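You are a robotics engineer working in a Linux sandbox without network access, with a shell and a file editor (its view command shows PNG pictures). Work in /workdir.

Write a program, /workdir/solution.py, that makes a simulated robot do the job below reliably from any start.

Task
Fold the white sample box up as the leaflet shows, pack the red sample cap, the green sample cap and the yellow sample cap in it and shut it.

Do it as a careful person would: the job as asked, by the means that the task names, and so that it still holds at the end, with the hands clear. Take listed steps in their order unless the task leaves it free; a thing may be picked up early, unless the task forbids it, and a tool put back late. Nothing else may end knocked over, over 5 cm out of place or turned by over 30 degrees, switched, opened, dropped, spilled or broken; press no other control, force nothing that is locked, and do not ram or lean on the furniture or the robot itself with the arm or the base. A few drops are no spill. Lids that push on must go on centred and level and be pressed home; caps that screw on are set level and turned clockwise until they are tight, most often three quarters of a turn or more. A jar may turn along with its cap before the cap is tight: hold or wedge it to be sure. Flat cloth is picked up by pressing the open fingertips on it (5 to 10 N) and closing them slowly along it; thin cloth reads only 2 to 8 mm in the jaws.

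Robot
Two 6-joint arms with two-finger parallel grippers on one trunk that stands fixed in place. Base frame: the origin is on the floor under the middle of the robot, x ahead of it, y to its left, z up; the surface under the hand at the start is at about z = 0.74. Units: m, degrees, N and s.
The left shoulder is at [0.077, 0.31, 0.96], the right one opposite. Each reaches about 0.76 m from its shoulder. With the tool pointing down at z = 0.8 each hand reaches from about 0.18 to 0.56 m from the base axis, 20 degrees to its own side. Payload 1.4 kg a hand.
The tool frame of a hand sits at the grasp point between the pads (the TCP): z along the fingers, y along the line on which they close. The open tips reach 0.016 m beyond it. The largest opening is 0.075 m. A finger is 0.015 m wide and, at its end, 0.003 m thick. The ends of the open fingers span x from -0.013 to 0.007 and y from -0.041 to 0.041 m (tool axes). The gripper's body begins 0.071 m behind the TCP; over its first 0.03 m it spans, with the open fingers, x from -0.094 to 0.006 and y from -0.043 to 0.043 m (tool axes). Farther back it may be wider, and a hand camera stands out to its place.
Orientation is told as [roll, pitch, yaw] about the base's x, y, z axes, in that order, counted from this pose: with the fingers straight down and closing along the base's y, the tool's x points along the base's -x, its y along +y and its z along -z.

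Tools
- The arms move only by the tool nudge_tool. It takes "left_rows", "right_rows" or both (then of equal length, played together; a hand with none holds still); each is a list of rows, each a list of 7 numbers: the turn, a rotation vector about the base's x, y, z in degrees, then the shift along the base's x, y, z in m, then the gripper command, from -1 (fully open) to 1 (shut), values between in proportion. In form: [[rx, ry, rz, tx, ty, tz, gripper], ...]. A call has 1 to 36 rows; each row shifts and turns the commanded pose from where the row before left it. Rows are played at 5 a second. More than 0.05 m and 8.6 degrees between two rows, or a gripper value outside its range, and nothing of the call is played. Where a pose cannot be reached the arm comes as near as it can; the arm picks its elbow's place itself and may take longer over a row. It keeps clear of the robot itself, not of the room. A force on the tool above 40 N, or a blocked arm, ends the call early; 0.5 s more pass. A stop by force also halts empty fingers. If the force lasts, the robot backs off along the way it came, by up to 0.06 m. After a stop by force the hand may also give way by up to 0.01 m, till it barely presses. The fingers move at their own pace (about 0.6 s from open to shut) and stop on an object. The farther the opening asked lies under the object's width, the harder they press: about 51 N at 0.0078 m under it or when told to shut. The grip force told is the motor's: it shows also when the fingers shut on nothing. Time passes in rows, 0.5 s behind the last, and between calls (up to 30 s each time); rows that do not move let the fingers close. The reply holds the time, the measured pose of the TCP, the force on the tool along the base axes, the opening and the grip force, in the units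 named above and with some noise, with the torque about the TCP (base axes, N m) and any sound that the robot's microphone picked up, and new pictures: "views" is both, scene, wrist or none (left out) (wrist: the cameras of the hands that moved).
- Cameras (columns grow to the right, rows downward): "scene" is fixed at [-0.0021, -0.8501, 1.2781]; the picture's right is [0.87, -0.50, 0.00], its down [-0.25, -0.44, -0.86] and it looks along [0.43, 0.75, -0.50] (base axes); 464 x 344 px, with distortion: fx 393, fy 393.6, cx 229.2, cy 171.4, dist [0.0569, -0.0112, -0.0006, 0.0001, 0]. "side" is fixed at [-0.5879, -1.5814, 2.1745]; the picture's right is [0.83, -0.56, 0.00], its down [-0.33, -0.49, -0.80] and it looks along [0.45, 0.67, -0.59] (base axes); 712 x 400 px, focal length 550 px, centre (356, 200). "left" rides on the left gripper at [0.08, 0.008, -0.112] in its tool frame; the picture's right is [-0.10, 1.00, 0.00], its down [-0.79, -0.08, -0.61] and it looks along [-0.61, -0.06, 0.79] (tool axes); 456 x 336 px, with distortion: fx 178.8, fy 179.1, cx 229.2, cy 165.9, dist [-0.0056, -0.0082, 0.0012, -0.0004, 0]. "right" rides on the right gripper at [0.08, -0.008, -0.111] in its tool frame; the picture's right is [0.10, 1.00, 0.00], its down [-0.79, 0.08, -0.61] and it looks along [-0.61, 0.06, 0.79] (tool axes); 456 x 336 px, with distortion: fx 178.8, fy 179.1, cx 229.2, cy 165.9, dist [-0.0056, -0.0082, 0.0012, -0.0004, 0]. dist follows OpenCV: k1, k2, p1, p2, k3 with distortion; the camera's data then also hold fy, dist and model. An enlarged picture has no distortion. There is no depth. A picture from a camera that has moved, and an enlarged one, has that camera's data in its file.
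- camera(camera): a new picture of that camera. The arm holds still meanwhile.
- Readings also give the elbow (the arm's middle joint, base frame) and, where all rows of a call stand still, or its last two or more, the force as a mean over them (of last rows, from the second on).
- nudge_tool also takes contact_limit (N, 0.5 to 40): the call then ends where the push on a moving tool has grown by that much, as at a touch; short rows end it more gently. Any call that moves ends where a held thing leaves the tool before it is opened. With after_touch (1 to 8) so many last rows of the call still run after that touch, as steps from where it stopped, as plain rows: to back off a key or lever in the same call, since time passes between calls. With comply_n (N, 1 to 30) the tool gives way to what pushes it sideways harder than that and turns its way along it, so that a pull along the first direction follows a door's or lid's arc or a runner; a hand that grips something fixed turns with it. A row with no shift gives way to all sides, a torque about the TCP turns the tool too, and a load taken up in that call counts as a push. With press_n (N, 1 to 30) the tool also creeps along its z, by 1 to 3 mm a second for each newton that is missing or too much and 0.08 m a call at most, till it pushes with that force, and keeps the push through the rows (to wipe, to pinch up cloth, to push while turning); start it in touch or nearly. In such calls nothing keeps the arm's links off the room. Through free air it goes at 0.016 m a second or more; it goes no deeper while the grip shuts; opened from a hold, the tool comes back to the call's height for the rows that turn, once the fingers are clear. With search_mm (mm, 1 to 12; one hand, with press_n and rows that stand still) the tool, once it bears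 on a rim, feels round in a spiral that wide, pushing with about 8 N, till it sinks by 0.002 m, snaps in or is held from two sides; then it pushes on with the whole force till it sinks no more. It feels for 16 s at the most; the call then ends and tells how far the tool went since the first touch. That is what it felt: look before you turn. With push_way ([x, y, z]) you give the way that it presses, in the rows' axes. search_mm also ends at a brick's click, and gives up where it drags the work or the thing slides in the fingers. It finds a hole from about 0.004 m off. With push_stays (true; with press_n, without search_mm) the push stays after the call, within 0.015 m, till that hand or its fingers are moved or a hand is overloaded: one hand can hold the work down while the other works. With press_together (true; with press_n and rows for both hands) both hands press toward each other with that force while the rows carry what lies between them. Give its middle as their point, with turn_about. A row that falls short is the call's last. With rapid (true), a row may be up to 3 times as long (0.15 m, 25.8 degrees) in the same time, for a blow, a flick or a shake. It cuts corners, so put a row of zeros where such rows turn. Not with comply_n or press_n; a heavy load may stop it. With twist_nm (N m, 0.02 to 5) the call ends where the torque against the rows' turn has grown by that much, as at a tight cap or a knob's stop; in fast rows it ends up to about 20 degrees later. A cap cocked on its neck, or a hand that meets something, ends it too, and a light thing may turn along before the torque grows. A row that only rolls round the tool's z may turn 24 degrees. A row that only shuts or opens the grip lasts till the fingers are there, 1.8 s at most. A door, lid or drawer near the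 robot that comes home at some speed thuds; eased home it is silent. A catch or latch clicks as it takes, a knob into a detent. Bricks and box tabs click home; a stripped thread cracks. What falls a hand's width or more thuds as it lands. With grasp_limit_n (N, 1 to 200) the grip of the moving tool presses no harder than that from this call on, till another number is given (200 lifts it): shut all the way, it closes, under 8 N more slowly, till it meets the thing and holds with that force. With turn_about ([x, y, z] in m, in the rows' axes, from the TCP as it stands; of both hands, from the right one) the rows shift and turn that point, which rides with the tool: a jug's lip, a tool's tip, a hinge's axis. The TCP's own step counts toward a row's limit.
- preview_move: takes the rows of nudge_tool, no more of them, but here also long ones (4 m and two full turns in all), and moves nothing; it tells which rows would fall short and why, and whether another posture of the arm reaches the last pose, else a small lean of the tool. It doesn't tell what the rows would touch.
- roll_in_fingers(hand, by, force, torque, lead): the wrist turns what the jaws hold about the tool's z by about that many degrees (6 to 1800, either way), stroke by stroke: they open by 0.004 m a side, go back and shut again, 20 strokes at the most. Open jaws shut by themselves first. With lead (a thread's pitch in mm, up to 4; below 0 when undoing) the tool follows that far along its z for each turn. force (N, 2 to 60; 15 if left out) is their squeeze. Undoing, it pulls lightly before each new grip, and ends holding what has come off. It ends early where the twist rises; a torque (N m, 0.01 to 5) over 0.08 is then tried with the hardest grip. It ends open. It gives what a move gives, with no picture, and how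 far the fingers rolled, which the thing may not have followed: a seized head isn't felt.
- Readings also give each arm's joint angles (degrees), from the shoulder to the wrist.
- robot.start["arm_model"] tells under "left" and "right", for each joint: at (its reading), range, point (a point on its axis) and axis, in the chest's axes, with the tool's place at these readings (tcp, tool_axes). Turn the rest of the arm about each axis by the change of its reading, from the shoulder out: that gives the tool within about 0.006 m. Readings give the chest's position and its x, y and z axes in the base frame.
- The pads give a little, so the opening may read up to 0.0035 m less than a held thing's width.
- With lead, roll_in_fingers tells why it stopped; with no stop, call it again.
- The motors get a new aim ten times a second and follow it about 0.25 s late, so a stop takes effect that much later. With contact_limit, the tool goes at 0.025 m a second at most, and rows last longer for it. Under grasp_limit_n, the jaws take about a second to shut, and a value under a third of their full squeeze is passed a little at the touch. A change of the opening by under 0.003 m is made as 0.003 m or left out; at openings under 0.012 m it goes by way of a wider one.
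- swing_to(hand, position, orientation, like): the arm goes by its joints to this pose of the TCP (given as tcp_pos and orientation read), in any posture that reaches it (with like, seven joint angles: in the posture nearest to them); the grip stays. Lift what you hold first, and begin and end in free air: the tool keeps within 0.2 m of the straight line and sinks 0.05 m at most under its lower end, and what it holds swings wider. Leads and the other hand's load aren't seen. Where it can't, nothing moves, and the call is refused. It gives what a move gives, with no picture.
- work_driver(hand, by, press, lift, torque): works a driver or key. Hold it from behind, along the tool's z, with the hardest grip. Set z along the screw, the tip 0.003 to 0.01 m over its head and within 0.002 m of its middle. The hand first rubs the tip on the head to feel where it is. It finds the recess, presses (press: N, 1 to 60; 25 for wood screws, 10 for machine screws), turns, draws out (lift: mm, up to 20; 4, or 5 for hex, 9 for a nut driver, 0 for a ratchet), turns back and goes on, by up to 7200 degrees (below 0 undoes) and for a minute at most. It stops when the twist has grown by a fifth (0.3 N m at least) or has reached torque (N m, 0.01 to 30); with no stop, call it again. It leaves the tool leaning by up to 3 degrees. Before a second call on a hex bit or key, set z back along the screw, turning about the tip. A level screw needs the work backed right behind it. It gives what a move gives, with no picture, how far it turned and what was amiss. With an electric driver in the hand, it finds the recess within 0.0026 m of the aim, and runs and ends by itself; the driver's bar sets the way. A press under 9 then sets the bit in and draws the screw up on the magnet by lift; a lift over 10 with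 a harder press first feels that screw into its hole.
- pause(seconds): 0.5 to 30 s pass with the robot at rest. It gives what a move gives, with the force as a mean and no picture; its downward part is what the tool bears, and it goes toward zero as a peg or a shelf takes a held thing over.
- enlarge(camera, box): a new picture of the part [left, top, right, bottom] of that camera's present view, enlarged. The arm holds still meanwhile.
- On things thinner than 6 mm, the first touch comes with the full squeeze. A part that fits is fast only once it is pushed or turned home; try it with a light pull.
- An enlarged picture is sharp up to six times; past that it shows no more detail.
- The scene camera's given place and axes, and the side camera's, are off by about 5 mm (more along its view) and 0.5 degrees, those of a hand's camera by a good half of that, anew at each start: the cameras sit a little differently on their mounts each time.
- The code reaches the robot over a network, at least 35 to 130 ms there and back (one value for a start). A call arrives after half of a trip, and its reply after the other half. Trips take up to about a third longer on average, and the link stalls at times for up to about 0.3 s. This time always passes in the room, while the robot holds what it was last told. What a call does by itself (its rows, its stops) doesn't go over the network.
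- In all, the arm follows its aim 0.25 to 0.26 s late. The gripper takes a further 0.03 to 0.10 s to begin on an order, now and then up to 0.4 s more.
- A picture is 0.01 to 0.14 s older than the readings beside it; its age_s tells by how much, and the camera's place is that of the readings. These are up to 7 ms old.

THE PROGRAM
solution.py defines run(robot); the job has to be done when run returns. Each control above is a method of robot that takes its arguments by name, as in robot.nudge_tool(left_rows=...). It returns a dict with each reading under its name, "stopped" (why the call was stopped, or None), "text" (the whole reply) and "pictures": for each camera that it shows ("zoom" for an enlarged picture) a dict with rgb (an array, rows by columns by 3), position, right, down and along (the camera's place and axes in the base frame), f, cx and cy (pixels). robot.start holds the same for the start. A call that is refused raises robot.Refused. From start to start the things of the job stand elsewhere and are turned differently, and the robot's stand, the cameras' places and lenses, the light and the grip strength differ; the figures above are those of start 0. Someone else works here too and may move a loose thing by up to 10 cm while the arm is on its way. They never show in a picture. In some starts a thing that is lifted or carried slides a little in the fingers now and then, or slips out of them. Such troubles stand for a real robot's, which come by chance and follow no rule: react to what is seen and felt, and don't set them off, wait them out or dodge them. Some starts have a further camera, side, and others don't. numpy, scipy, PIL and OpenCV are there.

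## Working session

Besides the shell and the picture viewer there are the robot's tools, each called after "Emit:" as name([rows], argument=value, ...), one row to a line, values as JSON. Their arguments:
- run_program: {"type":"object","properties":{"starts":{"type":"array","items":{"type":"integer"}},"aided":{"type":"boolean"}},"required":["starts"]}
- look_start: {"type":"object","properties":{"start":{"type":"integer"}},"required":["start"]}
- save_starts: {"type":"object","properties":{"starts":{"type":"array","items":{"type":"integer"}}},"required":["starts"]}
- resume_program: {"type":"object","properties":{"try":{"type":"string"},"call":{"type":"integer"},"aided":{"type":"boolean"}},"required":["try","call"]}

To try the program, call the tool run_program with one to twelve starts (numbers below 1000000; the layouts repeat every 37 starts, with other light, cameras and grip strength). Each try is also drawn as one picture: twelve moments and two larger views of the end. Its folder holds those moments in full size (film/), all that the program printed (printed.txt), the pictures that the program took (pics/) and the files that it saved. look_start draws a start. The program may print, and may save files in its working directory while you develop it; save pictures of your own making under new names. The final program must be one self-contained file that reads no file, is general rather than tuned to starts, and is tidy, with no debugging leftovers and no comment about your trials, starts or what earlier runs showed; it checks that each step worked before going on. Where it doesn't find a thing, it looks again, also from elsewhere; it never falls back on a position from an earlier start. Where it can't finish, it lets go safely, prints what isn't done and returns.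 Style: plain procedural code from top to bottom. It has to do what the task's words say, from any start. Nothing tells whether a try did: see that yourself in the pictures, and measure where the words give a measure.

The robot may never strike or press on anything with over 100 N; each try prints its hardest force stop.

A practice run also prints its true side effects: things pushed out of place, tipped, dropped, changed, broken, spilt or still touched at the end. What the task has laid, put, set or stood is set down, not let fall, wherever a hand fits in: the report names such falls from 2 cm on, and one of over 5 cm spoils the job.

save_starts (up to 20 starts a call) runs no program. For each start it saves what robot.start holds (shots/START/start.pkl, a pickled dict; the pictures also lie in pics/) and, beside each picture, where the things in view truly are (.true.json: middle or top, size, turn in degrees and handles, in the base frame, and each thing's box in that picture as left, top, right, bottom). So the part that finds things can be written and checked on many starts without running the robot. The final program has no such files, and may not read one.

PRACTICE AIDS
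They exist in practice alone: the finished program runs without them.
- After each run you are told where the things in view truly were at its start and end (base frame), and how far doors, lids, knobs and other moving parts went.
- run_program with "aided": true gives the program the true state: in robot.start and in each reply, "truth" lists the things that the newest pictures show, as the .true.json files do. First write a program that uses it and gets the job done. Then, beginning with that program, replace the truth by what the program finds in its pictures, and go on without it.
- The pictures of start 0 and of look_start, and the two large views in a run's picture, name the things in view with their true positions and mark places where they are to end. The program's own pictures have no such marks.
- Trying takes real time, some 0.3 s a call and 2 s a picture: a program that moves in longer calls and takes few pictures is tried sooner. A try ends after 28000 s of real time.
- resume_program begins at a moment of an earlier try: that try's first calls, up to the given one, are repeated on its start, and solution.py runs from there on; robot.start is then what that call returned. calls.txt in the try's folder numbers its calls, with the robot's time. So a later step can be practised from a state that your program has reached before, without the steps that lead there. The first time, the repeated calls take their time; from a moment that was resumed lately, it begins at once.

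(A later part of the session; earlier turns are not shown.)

View /workdir/pics/m.png

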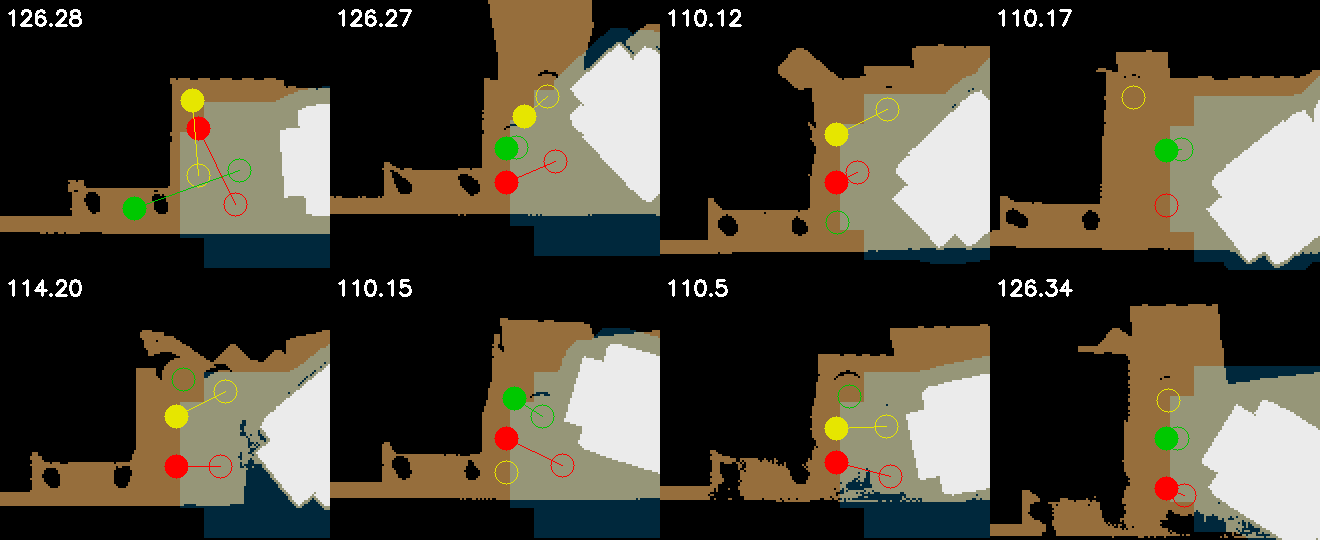

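```bash
cd /workdir; wc -l src/*.py; cat src/d_table.py
```

```text
  182 src/a_base.py
  277 src/b_move.py
  487 src/c_see.py
  360 src/d_table.py
  345 src/e_fold.py
  186 src/f_lid.py
   85 src/z_run.py
 1922 total


# ---------------------------------------------------------------- the table, and moving things about on it

LEANS, FAR_LEANS = (-8, 0, 7, 13, 19, 25), (31, 37, 41, 44, 47, 50, 52, 54, 57, 60, 64, 68)


def overlook(h, y, far=False):
    a = from_table(vec(410, y, 190), pointing(180, (-22, 0))) if far else from_table(vec(270, y, 205), POINTING_DOWN)
    travel(h, a._replace(w=75))
    return take_view(h)


def find_box(views):
    """Fit the box where it was last known, or else wherever two views agree that it is."""
    may_have_moved(12, 4)
    before = S.estimate, S.cov, S.angle, S.doubt, S.unknown
    for first in [None] + views:
        S.estimate, S.cov, S.angle, S.doubt, S.unknown = [part.copy() for part in before]
        if (first is None or search(first)) and sum(absorb(view) for view in views if view is not first) > (first is None):
            return True
    S.estimate, S.cov, S.angle, S.doubt, S.unknown = before
    return False


def placed(polygons, B):
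    return draw([apply(B, P) for P in polygons], GRID[0, 0], GRID.shape[:2]) > 0


def near(point, mm):
    return norm(GRID - point[:2], axis=-1) < mm


def value_at(image, P):
    return sample(image, (P[..., :2] - GRID[0, 0])[..., ::-1] / CELL)


def distance_to(mask):
    return cv2.distanceTransform((mask == 0).astype(np.uint8), cv2.DIST_L2, 5) * CELL


def see_caps(views):
    """Take each cap's place from the view that shows it best; the colours that were seen."""
    seen = []
    for colour in COLOURS:
        middle, share = max((find_cap(view, colour) for view in views), key=lambda found: found[1])
        if share > 0.45:
            S.caps[colour] = middle
            seen.append(colour)
    return seen


def survey():
    """Find the box, the caps, the table's edges and where it is bare."""
    views = [make_view(h, S.robot.start['pictures'][h]) for h in HANDS[::-1]]
    for far in (False, True):
        views += [overlook(h, y, far) for h, y in (('left', 330), ('right', -80), ('right', -330), ('left', 80))]
        views += [] if far else [overlook('left', 120, True)]
        if not find_box(views):
            continue
        card = placed(card_corners(S.angle), box_frame())
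        bare = grown(card, 10) | (sum(from_above(view, view.brown) for view in views) > 0.5)
        bare = cv2.morphologyEx(bare.astype(np.uint8), cv2.MORPH_OPEN, np.ones((3, 3), np.uint8))
        labels = cv2.connectedComponents(bare)[1]
        S.bare = labels == np.median(labels[card])
        front_face = np.median(GRID_X[S.bare.argmax(0)][S.bare.sum(0) > 30])
        S.edge = front_face + 10 + 0.12 * max(front_face - 190, 0)
        S.right_end = np.median(GRID_Y[S.bare.argmax(1)][S.bare.sum(1) > 100])
        if len(see_caps(views)) == len(COLOURS):
            break
    else:
        raise Failed('the box and the three caps were not all found')
    weights = [norm(GRID - camera_pose(view)[:2, 3], axis=-1).clip(100) ** -4. for view in views]
    S.bare &= grown(card, 10) | (sum(w * from_above(view, view.brown - 0.4) for w, view in zip(weights, views)) > 0)
    for middle in S.caps.values():
        S.bare |= near(middle, 52) & (GRID[..., 0] > S.edge)
    things = ~S.bare & (np.abs(GRID[..., 0] - S.edge - 160) < 145) & (GRID[..., 1] > 100)
    things = cv2.morphologyEx(things.astype(np.uint8), cv2.MORPH_OPEN, np.ones((5, 5), np.uint8))
    choose_spots(GRID_Y[things.any(0).argmax()])


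def choose_spots(left_end):
    """Where the box is worked on. The near side lies either well on the table or well over its edge."""
    x = max(402, S.edge + 168) if S.edge < 258 else max(385, S.edge + 78)
    y = np.clip(S.right_end + 375, -175, -125)
    S.tray_spot, S.front_spot, S.packing_spot = vec(x, y, 180), vec(x, -115, 180), vec(x, -15, 180)
    S.lid_spot = vec(x, np.clip(left_end - 190, -15, 30), 180)


def is_at(spot, mm, degrees):
    return norm(S.estimate[:2] - spot[:2]) < mm and abs(wrap(S.estimate[2] - spot[2])) < degrees


def between(a, b, t):
    """A pose of the card on its way from a to b, turning about its middle."""
    middle = 80 * Y
    yaw = a[2] + t * wrap(b[2] - a[2])
    p = (1 - t) * apply(flat_frame(*a), middle) + t * apply(flat_frame(*b), middle) - rot(yaw * Z) @ middle
    return vec(*p[:2], yaw)


def stations(goal):
    """The poses by which the card gets to a goal; a wide turn is made over the table's front edge."""
    start = S.estimate[:3].copy()
    turn = wrap(goal[2] - start[2])
    if abs(turn) < 60:
        return [start, goal]
    pivot = vec(max(310, S.edge + 65), -170)
    yaws = start[2] + np.linspace(0, turn, int(abs(turn) / 40) + 2)[:-1]
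    return [start] + [vec(*(pivot - rot(yaw * Z) @ (80 * Y))[:2], yaw) for yaw in yaws] + [goal]


def needed_room():
    """Where no cap's middle may be: on the card's way to the spot for folding, and where the hands work there."""
    poses = stations(S.tray_spot)
    room = np.zeros(GRID.shape[:2], bool)
    for a, b in zip(poses, poses[1:]):
        for t in np.linspace(0, 1, 8):
            room |= placed(card_corners(S.angle), flat_frame(*between(a, b, t)))
    lanes = [np.array([(-x, y, 0), (x, y, 0), (x, 400, 0), (-x, 400, 0)]) for x, y in ((205, -200), (130, -262))]
    return grown(room, CAP_RADIUS + 15) | placed(lanes, flat_frame(*S.front_spot))


def from_shoulder(h, P):
    return norm(P[..., :2] - S.arm[h].points[0][:2], axis=-1)


def toward_shoulder(h, P, turn=0, lean=0):
    """An orientation in the base frame with the camera toward the shoulder, turned from there, leaning its way."""
    d = S.arm[h].points[0][:2] - P[:2]
    return rot((np.degrees(np.arctan2(d[1], d[0])) + turn) * Z) @ pointing(0, (lean, 0))


def drag_points(a, b):
    """A point of the card for each hand that lies flat on the table and within reach at both poses; or None."""
    F = panel_frames(S.angle)
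    P = np.array([(x, y, 3) for x in np.arange(-120, 121, 20) for y in np.arange(-180, 341, 20)], float)
    flat = [(P[:, :2] @ p.normals.T < p.offsets - 8).all(1) for n, p in CARD.items() if F[n][2, 2] > 0.998]
    P = P[np.any(flat, 0)]
    if len(flat) < len(CARD):
        P = P[(np.abs(P[:, 0]) < 25) & (np.abs(np.abs(P[:, 1]) - 91) > 45)]
    ends = np.array([apply(flat_frame(*pose), P) for pose in (a, b)])
    off = ((ends[..., 0] < S.edge + 25) | (ends[..., 1] < S.right_end + 25)).any(0)
    cost = {}
    for h in HANDS:
        far = from_shoulder(h, ends)
        cost[h] = (np.maximum(far - 470, 0) + 2 * np.maximum(260 - far, 0)).max(0) + 1000 * (off | (far > 640).any(0))
    apart = norm(P[:, None] - P, axis=-1)
    beside = (ends[:, :, None, 1] - ends[:, None, :, 1]).min(0)
    total = (cost['left'][:, None] + cost['right'] + 0.3 * np.maximum(330 - apart, 0)
             + 3 * np.maximum(180 - apart, 0) + 3 * np.maximum(130 - beside, 0))
    i, j = np.unravel_index(total.argmin(), total.shape)
    return {'left': P[i], 'right': P[j]} if total[i, j] < 500 else None


def drag(goal, force):
    """Slide the card over the table under a fingertip of each hand, as far toward a goal as they can take it at once."""
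    poses = {}
    for _ in range(5):
        points = drag_points(S.estimate[:3], goal)
        if points:
            break
        goal = between(S.estimate[:3], goal, 0.6)
    else:
        raise Failed('the hands cannot reach the card to move it')
    for h in HANDS:
        release(h)
    for h, P in points.items():
        ends = np.array([apply(flat_frame(*pose), P) for pose in (S.estimate[:3], goal)])
        lean = np.interp(from_shoulder(h, ends).max(), [440, 640], [0, 32])
        poses[h] = toward_shoulder(h, ends.mean(0), 0, lean)
    for h in HANDS[::-1]:
        hold(h, points[h], box_frame()[:3, :3].T @ poses[h], force)
    start, goals = S.estimate[:3].copy(), {h: [] for h in HANDS}
    ways = {h: apply(flat_frame(*goal), P) - apply(flat_frame(*start), P) for h, P in points.items()}
    for t in np.linspace(0, 1, int(max(map(norm, ways.values())) / 10) + 2):
        S.estimate[:3] = between(start, goal, t)
        B = box_frame()[:3, :3].T
        for h in HANDS:
            S.holding[h] = Aim(points[h], B @ poses[h], F=force * (0.35 * B @ unit(ways[h]) - Z))
            goals[h].append(command(h, S.holding[h]))
    may_have_moved(8, 2)
    play(goals, wait=1)
    for h in HANDS:
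        learn(h, S.holding[h], 0.8)
    play({h: [command(h, S.holding[h])] for h in HANDS}, step=6, wait=1)
    for h in HANDS:
        forget(h)
    aims, S.holding = S.holding, dict.fromkeys(HANDS)
    for part in (lambda a: a._replace(F=-force * Z), lambda a: shifted(a, 0), lambda a: shifted(a, 90 * Z)):
        play({h: [command(h, part(a))] for h, a in aims.items()})
    look('right')


def carry(goal):
    """Slide the folded tray by its front wall."""
    park('right')
    release('left')
    for lean in range(10, 31, 4):
        a = Aim(vec(0, -88.3, 30), pointing(0, (lean, -3)), 36)
        if in_reach('left', shifted(a, 60 * Z)) and in_reach('left', a):
            break
    travel('left', shifted(a, 60 * Z))
    look('left')
    settle('left', shifted(a, 40 * Z))
    move('left', a, wait=1)
    a = a._replace(w=0)
    move('left', a, wait=5, grasp_limit_n=20)
    if not 4 < opening('left') < 16:
        raise Mishap('the front wall is not in the jaws')
    start, goals = S.estimate[:3].copy(), []
    for t in np.linspace(0, 1, 8)[1:]:
        S.estimate[:3] = start + t * vec(*(goal - start)[:2], wrap(goal[2] - start[2]))
        goals.append(command('left', a._replace(F=-Z)))
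    may_have_moved(5, 3)
    play({'left': goals}, step=15, wait=1)
    settle('left', a)
    a = a._replace(w=36)
    move('left', a, wait=3, grasp_limit_n=200)
    move('left', shifted(a, 70 * Z))
    look('left')


def obstacles(but):
    """Distances to all that stands on the table but one cap, and to what is taller than a cap."""
    tall = cv2.morphologyEx((~S.bare & (GRID[..., 0] > S.edge + 10)).astype(np.uint8), cv2.MORPH_OPEN, np.ones((3, 3), np.uint8))
    tall = (tall > 0) | placed([P for P in card_corners(S.angle) if P[:, 2].max() > 25], box_frame())
    caps = [near(middle, CAP_RADIUS) for colour, middle in S.caps.items() if colour != but]
    return distance_to(np.any(caps + [tall], 0)), distance_to(tall)


def cap_grip(colour, middle, floor, lean):
    """The aim round a cap at that place with the most room for the hand, and that room.

    The camera under the hand allows no more than MOST_LEAN; for what is asked beyond, the cap is taken short of its middle.
    """
    low, tall = obstacles(colour)
    best, most = None, -np.inf
    short, lean = max(lean - MOST_LEAN, 0), min(lean, MOST_LEAN)
    for turn in sorted(range(-110, 111, 10), key=abs):
        R = toward_shoulder('left', middle, turn, lean)
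        a = from_table(vec(*middle, floor + 7 + (lean / 16) ** 2) + short * unit(R[:, 0] * [1, 1, 0]), R)
        P = apply(wanted_pose(a), np.vstack([finger_points(72), CAMERA_BODY])) - S.estimate[3] * Z
        room = min(value_at(low, P[P[:, 2] < 32]).min(), value_at(tall, P[P[:, 2] < 64]).min(), trunk_gap(a) - 22, 22)
        room -= 2 * max(5 - room, 0) + abs(turn) / 15
        if room > most and all(in_reach('left', shifted(a, z * Z), 33 if lean < 44 else 28) for z in (0, 75)):
            best, most = a, room
    return best, most


def best_lean(colour, goal, floor, leans):
    """A cap is taken and set down with the same lean, so that it stays level. None if no lean reaches both places."""
    rooms = [sum(cap_grip(colour, *place, lean)[1] for place in ((S.caps[colour], 0), (goal, floor)))
             - abs(lean - 8) / 5 - 2 * max(lean - 44, 0) for lean in leans]
    return leans[np.argmax(rooms)] if np.isfinite(max(rooms)) else None


def see_cap(colour, a):
    """Where a cap is now, seen with the left hand from this aim or else from above the table."""
    travel('left', a)
    if colour in see_caps([take_view('left')]):
        return S.caps[colour]
    for y, far in ((S.caps[colour][1], False), (300, False), (60, True), (260, True), (-60, False)):
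        if colour in see_caps([overlook('left', np.clip(y, -60, 380), far)]):
            return S.caps[colour]
    raise Mishap('the %s cap is nowhere to be seen' % colour)


def take_cap(colour, place, leans):
    """Bring the hand over a cap until the cap is seen where the hand is, and grip it. Gives the hand's lean."""
    park('right')
    release('left')
    for _ in range(5):
        planned, lean = S.caps[colour], best_lean(colour, *place(), leans)
        if lean is None:
            return None
        a = cap_grip(colour, planned, 0, lean)[0]._replace(w=75)
        seen = see_cap(colour, shifted(a, 70 * Z))
        if norm(seen - planned) < 12:
            a = shifted(a, box_frame()[:3, :3].T @ vec(*(seen - planned)))
            settle('left', shifted(a, 32 * Z))
            see_caps([take_view('left')])
            if norm(S.caps[colour] - seen) < 7:
                break
    else:
        raise Mishap('the %s cap is not where it was seen' % colour)
    move('left', a, step=10, wait=1)
    move('left', a._replace(w=0), wait=6, grasp_limit_n=12)
    if not holds_cap():
        raise Mishap('the %s cap is not in the jaws' % colour)
    return lean


def holds_cap():
    return 46 < opening('left') < 63 and S.sent['left'][1] == 0


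def bring_cap(colour, goal, floor, lean, height):
    """Carry the cap in the left hand at that height to above a place; gives the aim for setting it down."""
    a = cap_grip(colour, goal, floor, lean)[0]
    if a is None:
        raise Mishap('the place for the %s cap is out of reach' % colour)
    travel('left', shifted(a, height * Z), clear=height)
    return a


def move_cap(colour, place, leans, into_box=False):
    """Move a cap to the place that `place()` gives. After a mishap on the way it is put back. False if out of reach."""
    lean = take_cap(colour, place, leans)
    if lean is None:
        return False
    here, origin = Aim(where('left'), hand_in_box('left')[:3, :3]), S.caps[colour]
    goal, floor = place()
    height = 40 if value_at(obstacles(colour)[1], np.linspace(origin, goal, 30)).min() > CAP_RADIUS + 12 else 72
    try:
        move('left', shifted(here, height * Z), step=15)
        a = bring_cap(colour, goal, floor, lean, height)
        if into_box:
            look('left')
            before, goal = goal, place()[0]
            if norm(goal - before) > 20:
                raise Mishap('the box has been moved')
            a = bring_cap(colour, goal, floor, lean, height)
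    except Mishap:
        S.caps[colour] = origin
        if holds_cap():
            set_down(bring_cap(colour, origin, 0, lean, height), height)
        raise
    S.caps[colour] = goal
    set_down(a, height)
    return True


def set_down(a, height):
    settle('left', shifted(a, max(32, height - 25) * Z))
    settle('left', shifted(a, 8 * Z), times=1, step=10)
    move('left', a._replace(F=-Z), step=4, wait=1)
    a = a._replace(w=70)
    move('left', a, wait=3, grasp_limit_n=200)
    move('left', shifted(a, 75 * Z), step=15)
    glance('left')


def caps_in_the_way():
    room = needed_room()
    return [colour for colour, middle in S.caps.items() if value_at(room, middle) > 0.5]


def put_aside(colour):
    def place():
        gap = np.minimum(obstacles(colour)[0], GRID[..., 0] - S.edge) - CAP_RADIUS
        far = from_shoulder('left', GRID)
        cost = (0.1 * norm(GRID - S.caps[colour], axis=-1) - np.minimum(gap, 35) + 10 * np.maximum(12 - gap, 0)
                + 0.5 * np.maximum(far - 480, 0) + np.maximum(270 - far, 0) + 1000 * (grown(needed_room(), 12) | ~S.bare))
        if cost.min() > 200:
            raise Failed('there is no room to put the %s cap aside' % colour)
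        return GRID[np.unravel_index(cost.argmin(), cost.shape)], 0

    if not move_cap(colour, place, LEANS + FAR_LEANS):
        raise Mishap('the %s cap is out of reach' % colour)
```

```bash
cd /workdir; cat dev/sv.py; cat dev/build.py; cat dev/hook.py
```

```text
"""sv.py RUN.START...: the survey again from the stored views, with the places for the caps"""
exec(open('/workdir/dev/L.py').read())
import time
def px(P): return (int((600-P[1])/CELL*2), int((900-P[0])/CELL*2))
tiles=[]
for r in sys.argv[1:]:
    V=[v for v in load(r,'views') if 'survey' in v['stack']]; n=[0]
    restore(V[0]['S'],V[0]['reading']); S.clicked=False; S.cov[:3,:3]=0
    def rgb_of(p): return dict(p,rgb=cv2.imdecode(p['png'],1))
    S.robot=types.SimpleNamespace(start={'pictures':{v['h']:rgb_of(v['picture']) for v in V[:2]}})
    rest=V[2:]; T=V[0]['truth']
    def overlook(h,y,far=False):
        for v in rest:
            if v['h']==h and (v['reading'][h+'_tcp_pos'][0]>0.34)==far and abs(v['reading'][h+'_tcp_pos'][1]*1000-y)<60:
                S.reading=v['reading']; return make_view(h,rgb_of(v['picture']))
        v=[v for v in rest if v['h']==h][-1]; S.reading=v['reading']; w=make_view(h,rgb_of(v['picture'])); w.hidden[:]=1; return w
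    t=time.time()
    try: survey()
    except Failed as e: print(r,e); continue
    img=np.zeros(GRID.shape[:2]+(3,),np.uint8); img[S.bare]=(60,110,150); img[needed_room()]+=np.array((60,40,0),np.uint8)
    img[placed(card_corners(S.angle),box_frame())]=235
    img=cv2.resize(img[::-1,::-1],None,fx=2,fy=2,interpolation=cv2.INTER_NEAREST); out=[]
    col=dict(red=(0,0,255),green=(0,200,0),yellow=(0,230,230))
    for c,m in S.caps.items(): cv2.circle(img,px(m),12,col[c],1)
    def move_cap(colour,place,leans,into_box=False):
        goal=place()[0]; lean=best_lean(colour,goal,0,leans)
        if lean is None: out.append(colour[0]+' unreachable %s'%goal); return False
        height = 40 if value_at(obstacles(colour)[1], np.linspace(S.caps[colour], goal, 30)).min() > CAP_RADIUS + 12 else 72
        rooms=[cap_grip(colour,p,0,lean)[1] for p in (S.caps[colour],goal)]
        out.append('%s(%d,%d l%d h%d r%d,%d)'%(colour[0],*goal,lean,height,*rooms))
        cv2.line(img,px(S.caps[colour]),px(goal),col[colour],1); cv2.circle(img,px(goal),12,col[colour],-1); S.caps[colour]=goal; return True
    try:
        for _ in range(4):
            if caps_in_the_way(): put_aside(caps_in_the_way()[0])
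    except (Failed,Mishap) as e: out.append(str(e))
    tr='(%.0f,%.0f,%.0f)'%(*np.array(T['']['centre'][:2])*1000,T['']['yaw']%360) if T and '' in T else ''
    print(r,'%.0fs box %.0f,%.0f,%.0f'%(time.time()-t,*S.estimate[:2],S.estimate[2]%360),tr,'e%d r%d lid%d'%(S.edge,S.right_end,S.lid_spot[1]),*out); cv2.putText(img,r,(5,45),0,.7,(255,255,255),2); tiles.append(img[20:290,:330])
while len(tiles)%4: tiles.append(tiles[0]*0)
cv2.imwrite('pics/m.png',np.vstack([np.hstack(tiles[i:i+4]) for i in range(0,len(tiles),4)]))
"""build.py [final] | [last=N] [from=RUN:STEP|RUN:vCALL] [quiet] [extra=file]"""
import sys,glob,pickle
src=''.join(open(f).read() for f in sorted(glob.glob('/workdir/src/*.py')))
A=dict((a.split('=')+[1])[:2] for a in sys.argv[1:])
if 'final' not in A:
    run,step=A.get('from',':0').split(':')
    if run:
        run=glob.glob('/workdir/runs/'+(run.replace('.','_start') if '.' in run else run+'*'))[0].split('/')[-1]
        if step[0]=='v': print('resume',run,'call',step[1:]); step='-'+step[1:]
        else: print('resume',run,'call',pickle.load(open('/workdir/runs/%s/ck.pkl'%run,'rb'))[int(step)]['n'])
    src+='\nFROM_RUN,FROM_STEP,LAST_STEP,VERBOSE=%r,%s,%s,%s\n'%(run,step,A.get('last',99),'quiet' not in A)+open('/workdir/dev/hook.py').read()
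    if 'extra' in A: src+=open(A['extra']).read()
compile(src,'solution.py','exec'); open('/workdir/solution.py','w').write(src)


# ================================================================ DEV HOOK (not part of the final program)
import pickle as _pk, sys as _sys, time as _time, os as _os, traceback as _tb
np.set_printoptions(suppress=True, linewidth=220)
D = SimpleNamespace(n=0, truth=None, log=open('log.txt', 'w'), ck={}, views=[], step=0, rows=[])
def P_(*a): print(*a); L_(*a)
def L_(*a): print(*a, file=D.log); D.log.flush()
_SHORT = {('side', 1): 'rs', ('side', -1): 'ls', ('ear', 1, -1): 'rfe', ('ear', 1, 1): 'rbe', ('ear', -1, -1): 'lfe', ('ear', -1, 1): 'lbe',
          'front': 'fw', 'top': 'wt', 'inner': 'iw', 'back': 'bw', 'lid': 'l', 'flap': 'lf', ('wing', 1): 'rlw', ('wing', -1): 'llw'}
def _truth(r):
    if 'truth' not in r: return None
    L = r['truth'] if isinstance(r['truth'], list) else r['truth']['things']
    return {''.join(w[0] for w in t['name'].replace('white sample box', '').split()) if 'white sample box' in t['name'] else t['name']: t for t in L}
def _stack():
    return '/'.join(f.name for f in _tb.extract_stack()[:-2] if f.name in globals() and f.name[0] != '_' and f.name not in ('run', 'do_job', 'achieve', 'call', 'play', 'move'))
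_call = call
def call(name, **kw):
    r = _call(name, **kw); D.n += 1
    D.rows.append((D.n, name, _stack(), {k: v for k, v in kw.items()}, {k: v for k, v in r.items() if k not in ('pictures', 'text', 'truth')}, S.estimate.copy(), dict(S.angle), dict(S.sent)))
    if 'truth' in r: D.truth = _truth(r)
    if r.get('stopped'): L_('#%d STOP' % D.n, _stack(), r['stopped'][:90])
    for k in r:
        if 'heard' in k: (L_ if 'click' in r[k] else P_)('#%d HEARD' % D.n, _stack(), r[k])
        if 'reach' in k: L_('#%d REACH' % D.n, _stack(), k[:50], str(r[k])[:110])
    if name == 'swing_to': L_('  #%d SWING' % D.n, _stack(), kw['hand'][0], ((np.array(r[kw['hand'] + '_tcp_pos']) - kw['position']) * 1000).round(0))
    if name == 'nudge_tool':
        L_('  #%d' % D.n, _stack(), *['%s %s w%.0f F%s' % (h[0], where(h).round(0), opening(h), (np.array(r[h + '_contact_force']) @ box_frame()[:3, :3]).round(0)) for h in HANDS if h + '_rows' in kw])
    return r
_learn = learn
def learn(h, a, *k, **kw):
    L_('     lag', h[0], (a.P - where(h, a.at)).round(1), 'aim', a.P.round(0)); return _learn(h, a, *k, **kw)
def state(T=None):
    out = 'box %.0f,%.0f,%.0f' % (*S.estimate[:2], S.estimate[2] % 360)
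    if T and '' in T: out += ' (%.0f,%.0f,%.0f)' % (*np.array(T['']['centre'][:2]) * 1000, T['']['yaw'] % 360)
    for n, k in _SHORT.items():
        t = T.get(k, {}).get('now') if T else None
        if abs(S.angle[n]) > 1 or n in S.unknown or (t is not None and abs(t) > 1):
            out += ' %s=%.0f%s%s' % (k, S.angle[n], '?' * (n in S.unknown), '' if t is None or abs(t - S.angle[n]) < 2.5 else '(%.0f)' % t)
    return out
_make_view = make_view
def make_view(h, picture):
    v = _make_view(h, picture); v.truth = D.truth; v.n = D.n; v.picture = picture; v.reading = {k: x for k, x in S.reading.items() if k not in ('pictures', 'text', 'truth')}
    D.views.append(dict(n=D.n, h=h, picture={k: x for k, x in picture.items() if k != 'rgb'} | dict(png=cv2.imencode('.png', picture['rgb'])[1]), reading=v.reading, truth=D.truth, stack=_stack(), S=_snap())); return v
_best_fit = best_fit
def best_fit(*a, **k):
    D.fit = _best_fit(*a, **k); return D.fit
_absorb = absorb
def absorb(view, *a):
    ok = _absorb(view, *a); L_('#%d SEE' % view.n, view.h[0], _stack(), 'ok' if ok else 'NO', '%d/%.2f' % (D.fit.hits, D.fit.share), state(view.truth)); return ok
_see_caps = see_caps
def see_caps(views):
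    seen = _see_caps(views); T = views[-1].truth or {}
    L_('#%d CAPS' % D.n, *['%s %s%s' % (c, S.caps[c].round(0), (np.array(T[c + ' sample cap']['centre'][:2]) * 1000).round(0) if c + ' sample cap' in T else '') for c in seen]); return seen
def _snap(): return _pk.dumps({k: v for k, v in S.__dict__.items() if k not in ('robot', 'reading', 'holding', 'bare')} | dict(holding={h: a and tuple(a) for h, a in S.holding.items()}))
_achieve = achieve
def achieve(what, done, action, *a, **k):
    D.step += 1
    if D.step < FROM_STEP: return
    if D.step > LAST_STEP: raise SystemExit
    D.ck[D.step] = dict(n=D.n, S=_snap(), bare=S.bare, reading={k: x for k, x in S.reading.items() if k not in ('pictures', 'text', 'truth')})
    n = D.n; L_('==== step', D.step, 'call', D.n, what); count = [0]
    def act(*x): count[0] += 1; return action(*x)
    try: _achieve(what, done, act, *a, **k)
    finally:
        L_('%d@%d %s x%d:' % (D.step, n, what, count[0]), state(D.truth))
        if VERBOSE: print('%d@%d %s x%d:' % (D.step, n, what, count[0]), state(D.truth))
        elif count[0] > 1: print('%d@%d x%d' % (D.step, n, count[0]))
_survey = survey
def survey():
    if FROM_STEP: return
    _survey(); (P_ if VERBOSE else L_)('edge %.0f right %.0f' % (S.edge, S.right_end), S.tray_spot, S.lid_spot, state(D.truth), {c: m.round(0).tolist() for c, m in S.caps.items()})
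_begin = begin
def begin(robot):
    if not FROM_STEP:
        D.truth = _truth(robot.start); return _begin(robot)
    k = _pk.load(open('/workdir/runs/%s/ck.pkl' % FROM_RUN, 'rb')); D.ck = {i: v for i, v in k.items() if i < FROM_STEP or FROM_STEP < 0}
    k = k[FROM_STEP] if FROM_STEP > 0 else dict([v for v in _pk.load(open('/workdir/runs/%s/views.pkl' % FROM_RUN, 'rb')) if v['n'] == -FROM_STEP][0], bare=k[max(k)]['bare'])
    S.__dict__.update(_pk.loads(k['S'])); S.holding = {h: a and Aim(*a) for h, a in S.holding.items()}
    S.robot, S.reading, S.bare, D.n = robot, k['reading'], k['bare'], k['n']
    S.__dict__.setdefault('clicked', S.__dict__.get('clicks', 0) > 0); S.__dict__.setdefault('lost', dict.fromkeys(HANDS, True)); S.__dict__.setdefault('front_spot', vec(S.tray_spot[0], -115, 180))
_run = run
def run(robot):
    try: _run(robot)
    except SystemExit: pass
    finally:
        _pk.dump(D.ck, open('ck.pkl', 'wb')); _pk.dump(D.rows, open('rows.pkl', 'wb')); _pk.dump(D.views, open('views.pkl', 'wb'))
        P_('calls', D.n, 'clock', S.reading['clock'])
import builtins; _print = builtins.print
def print(*a, **k):
    if not k and str(a[0])[:7] in ('Trouble', 'While b', 'The job'): a = ('#%d' % D.n, ' '.join(map(str, a))[:130]); _print(*a, file=D.log)
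    _print(*a, **k)
def T_(tag=''):
    call('camera', camera='scene'); P_(tag, ' '.join('%s%s F%s' % (h[0], where(h).round(0), (np.array(S.reading[h + '_contact_force']) @ box_frame()[:3, :3]).round(0)) for h in HANDS).replace('. ', ' ').replace('.]', ']').replace('  ', ' ').replace('  ', ' '),
       '(%.0f,%.0f,%.1f)' % (*np.array(D.truth['']['centre'][:2]) * 1000, D.truth['']['yaw'] % 360), *['%s=%.0f' % (k, D.truth[k]['now']) for k in _SHORT.values() if k in D.truth and abs(D.truth[k].get('now', 0)) > 1])
```

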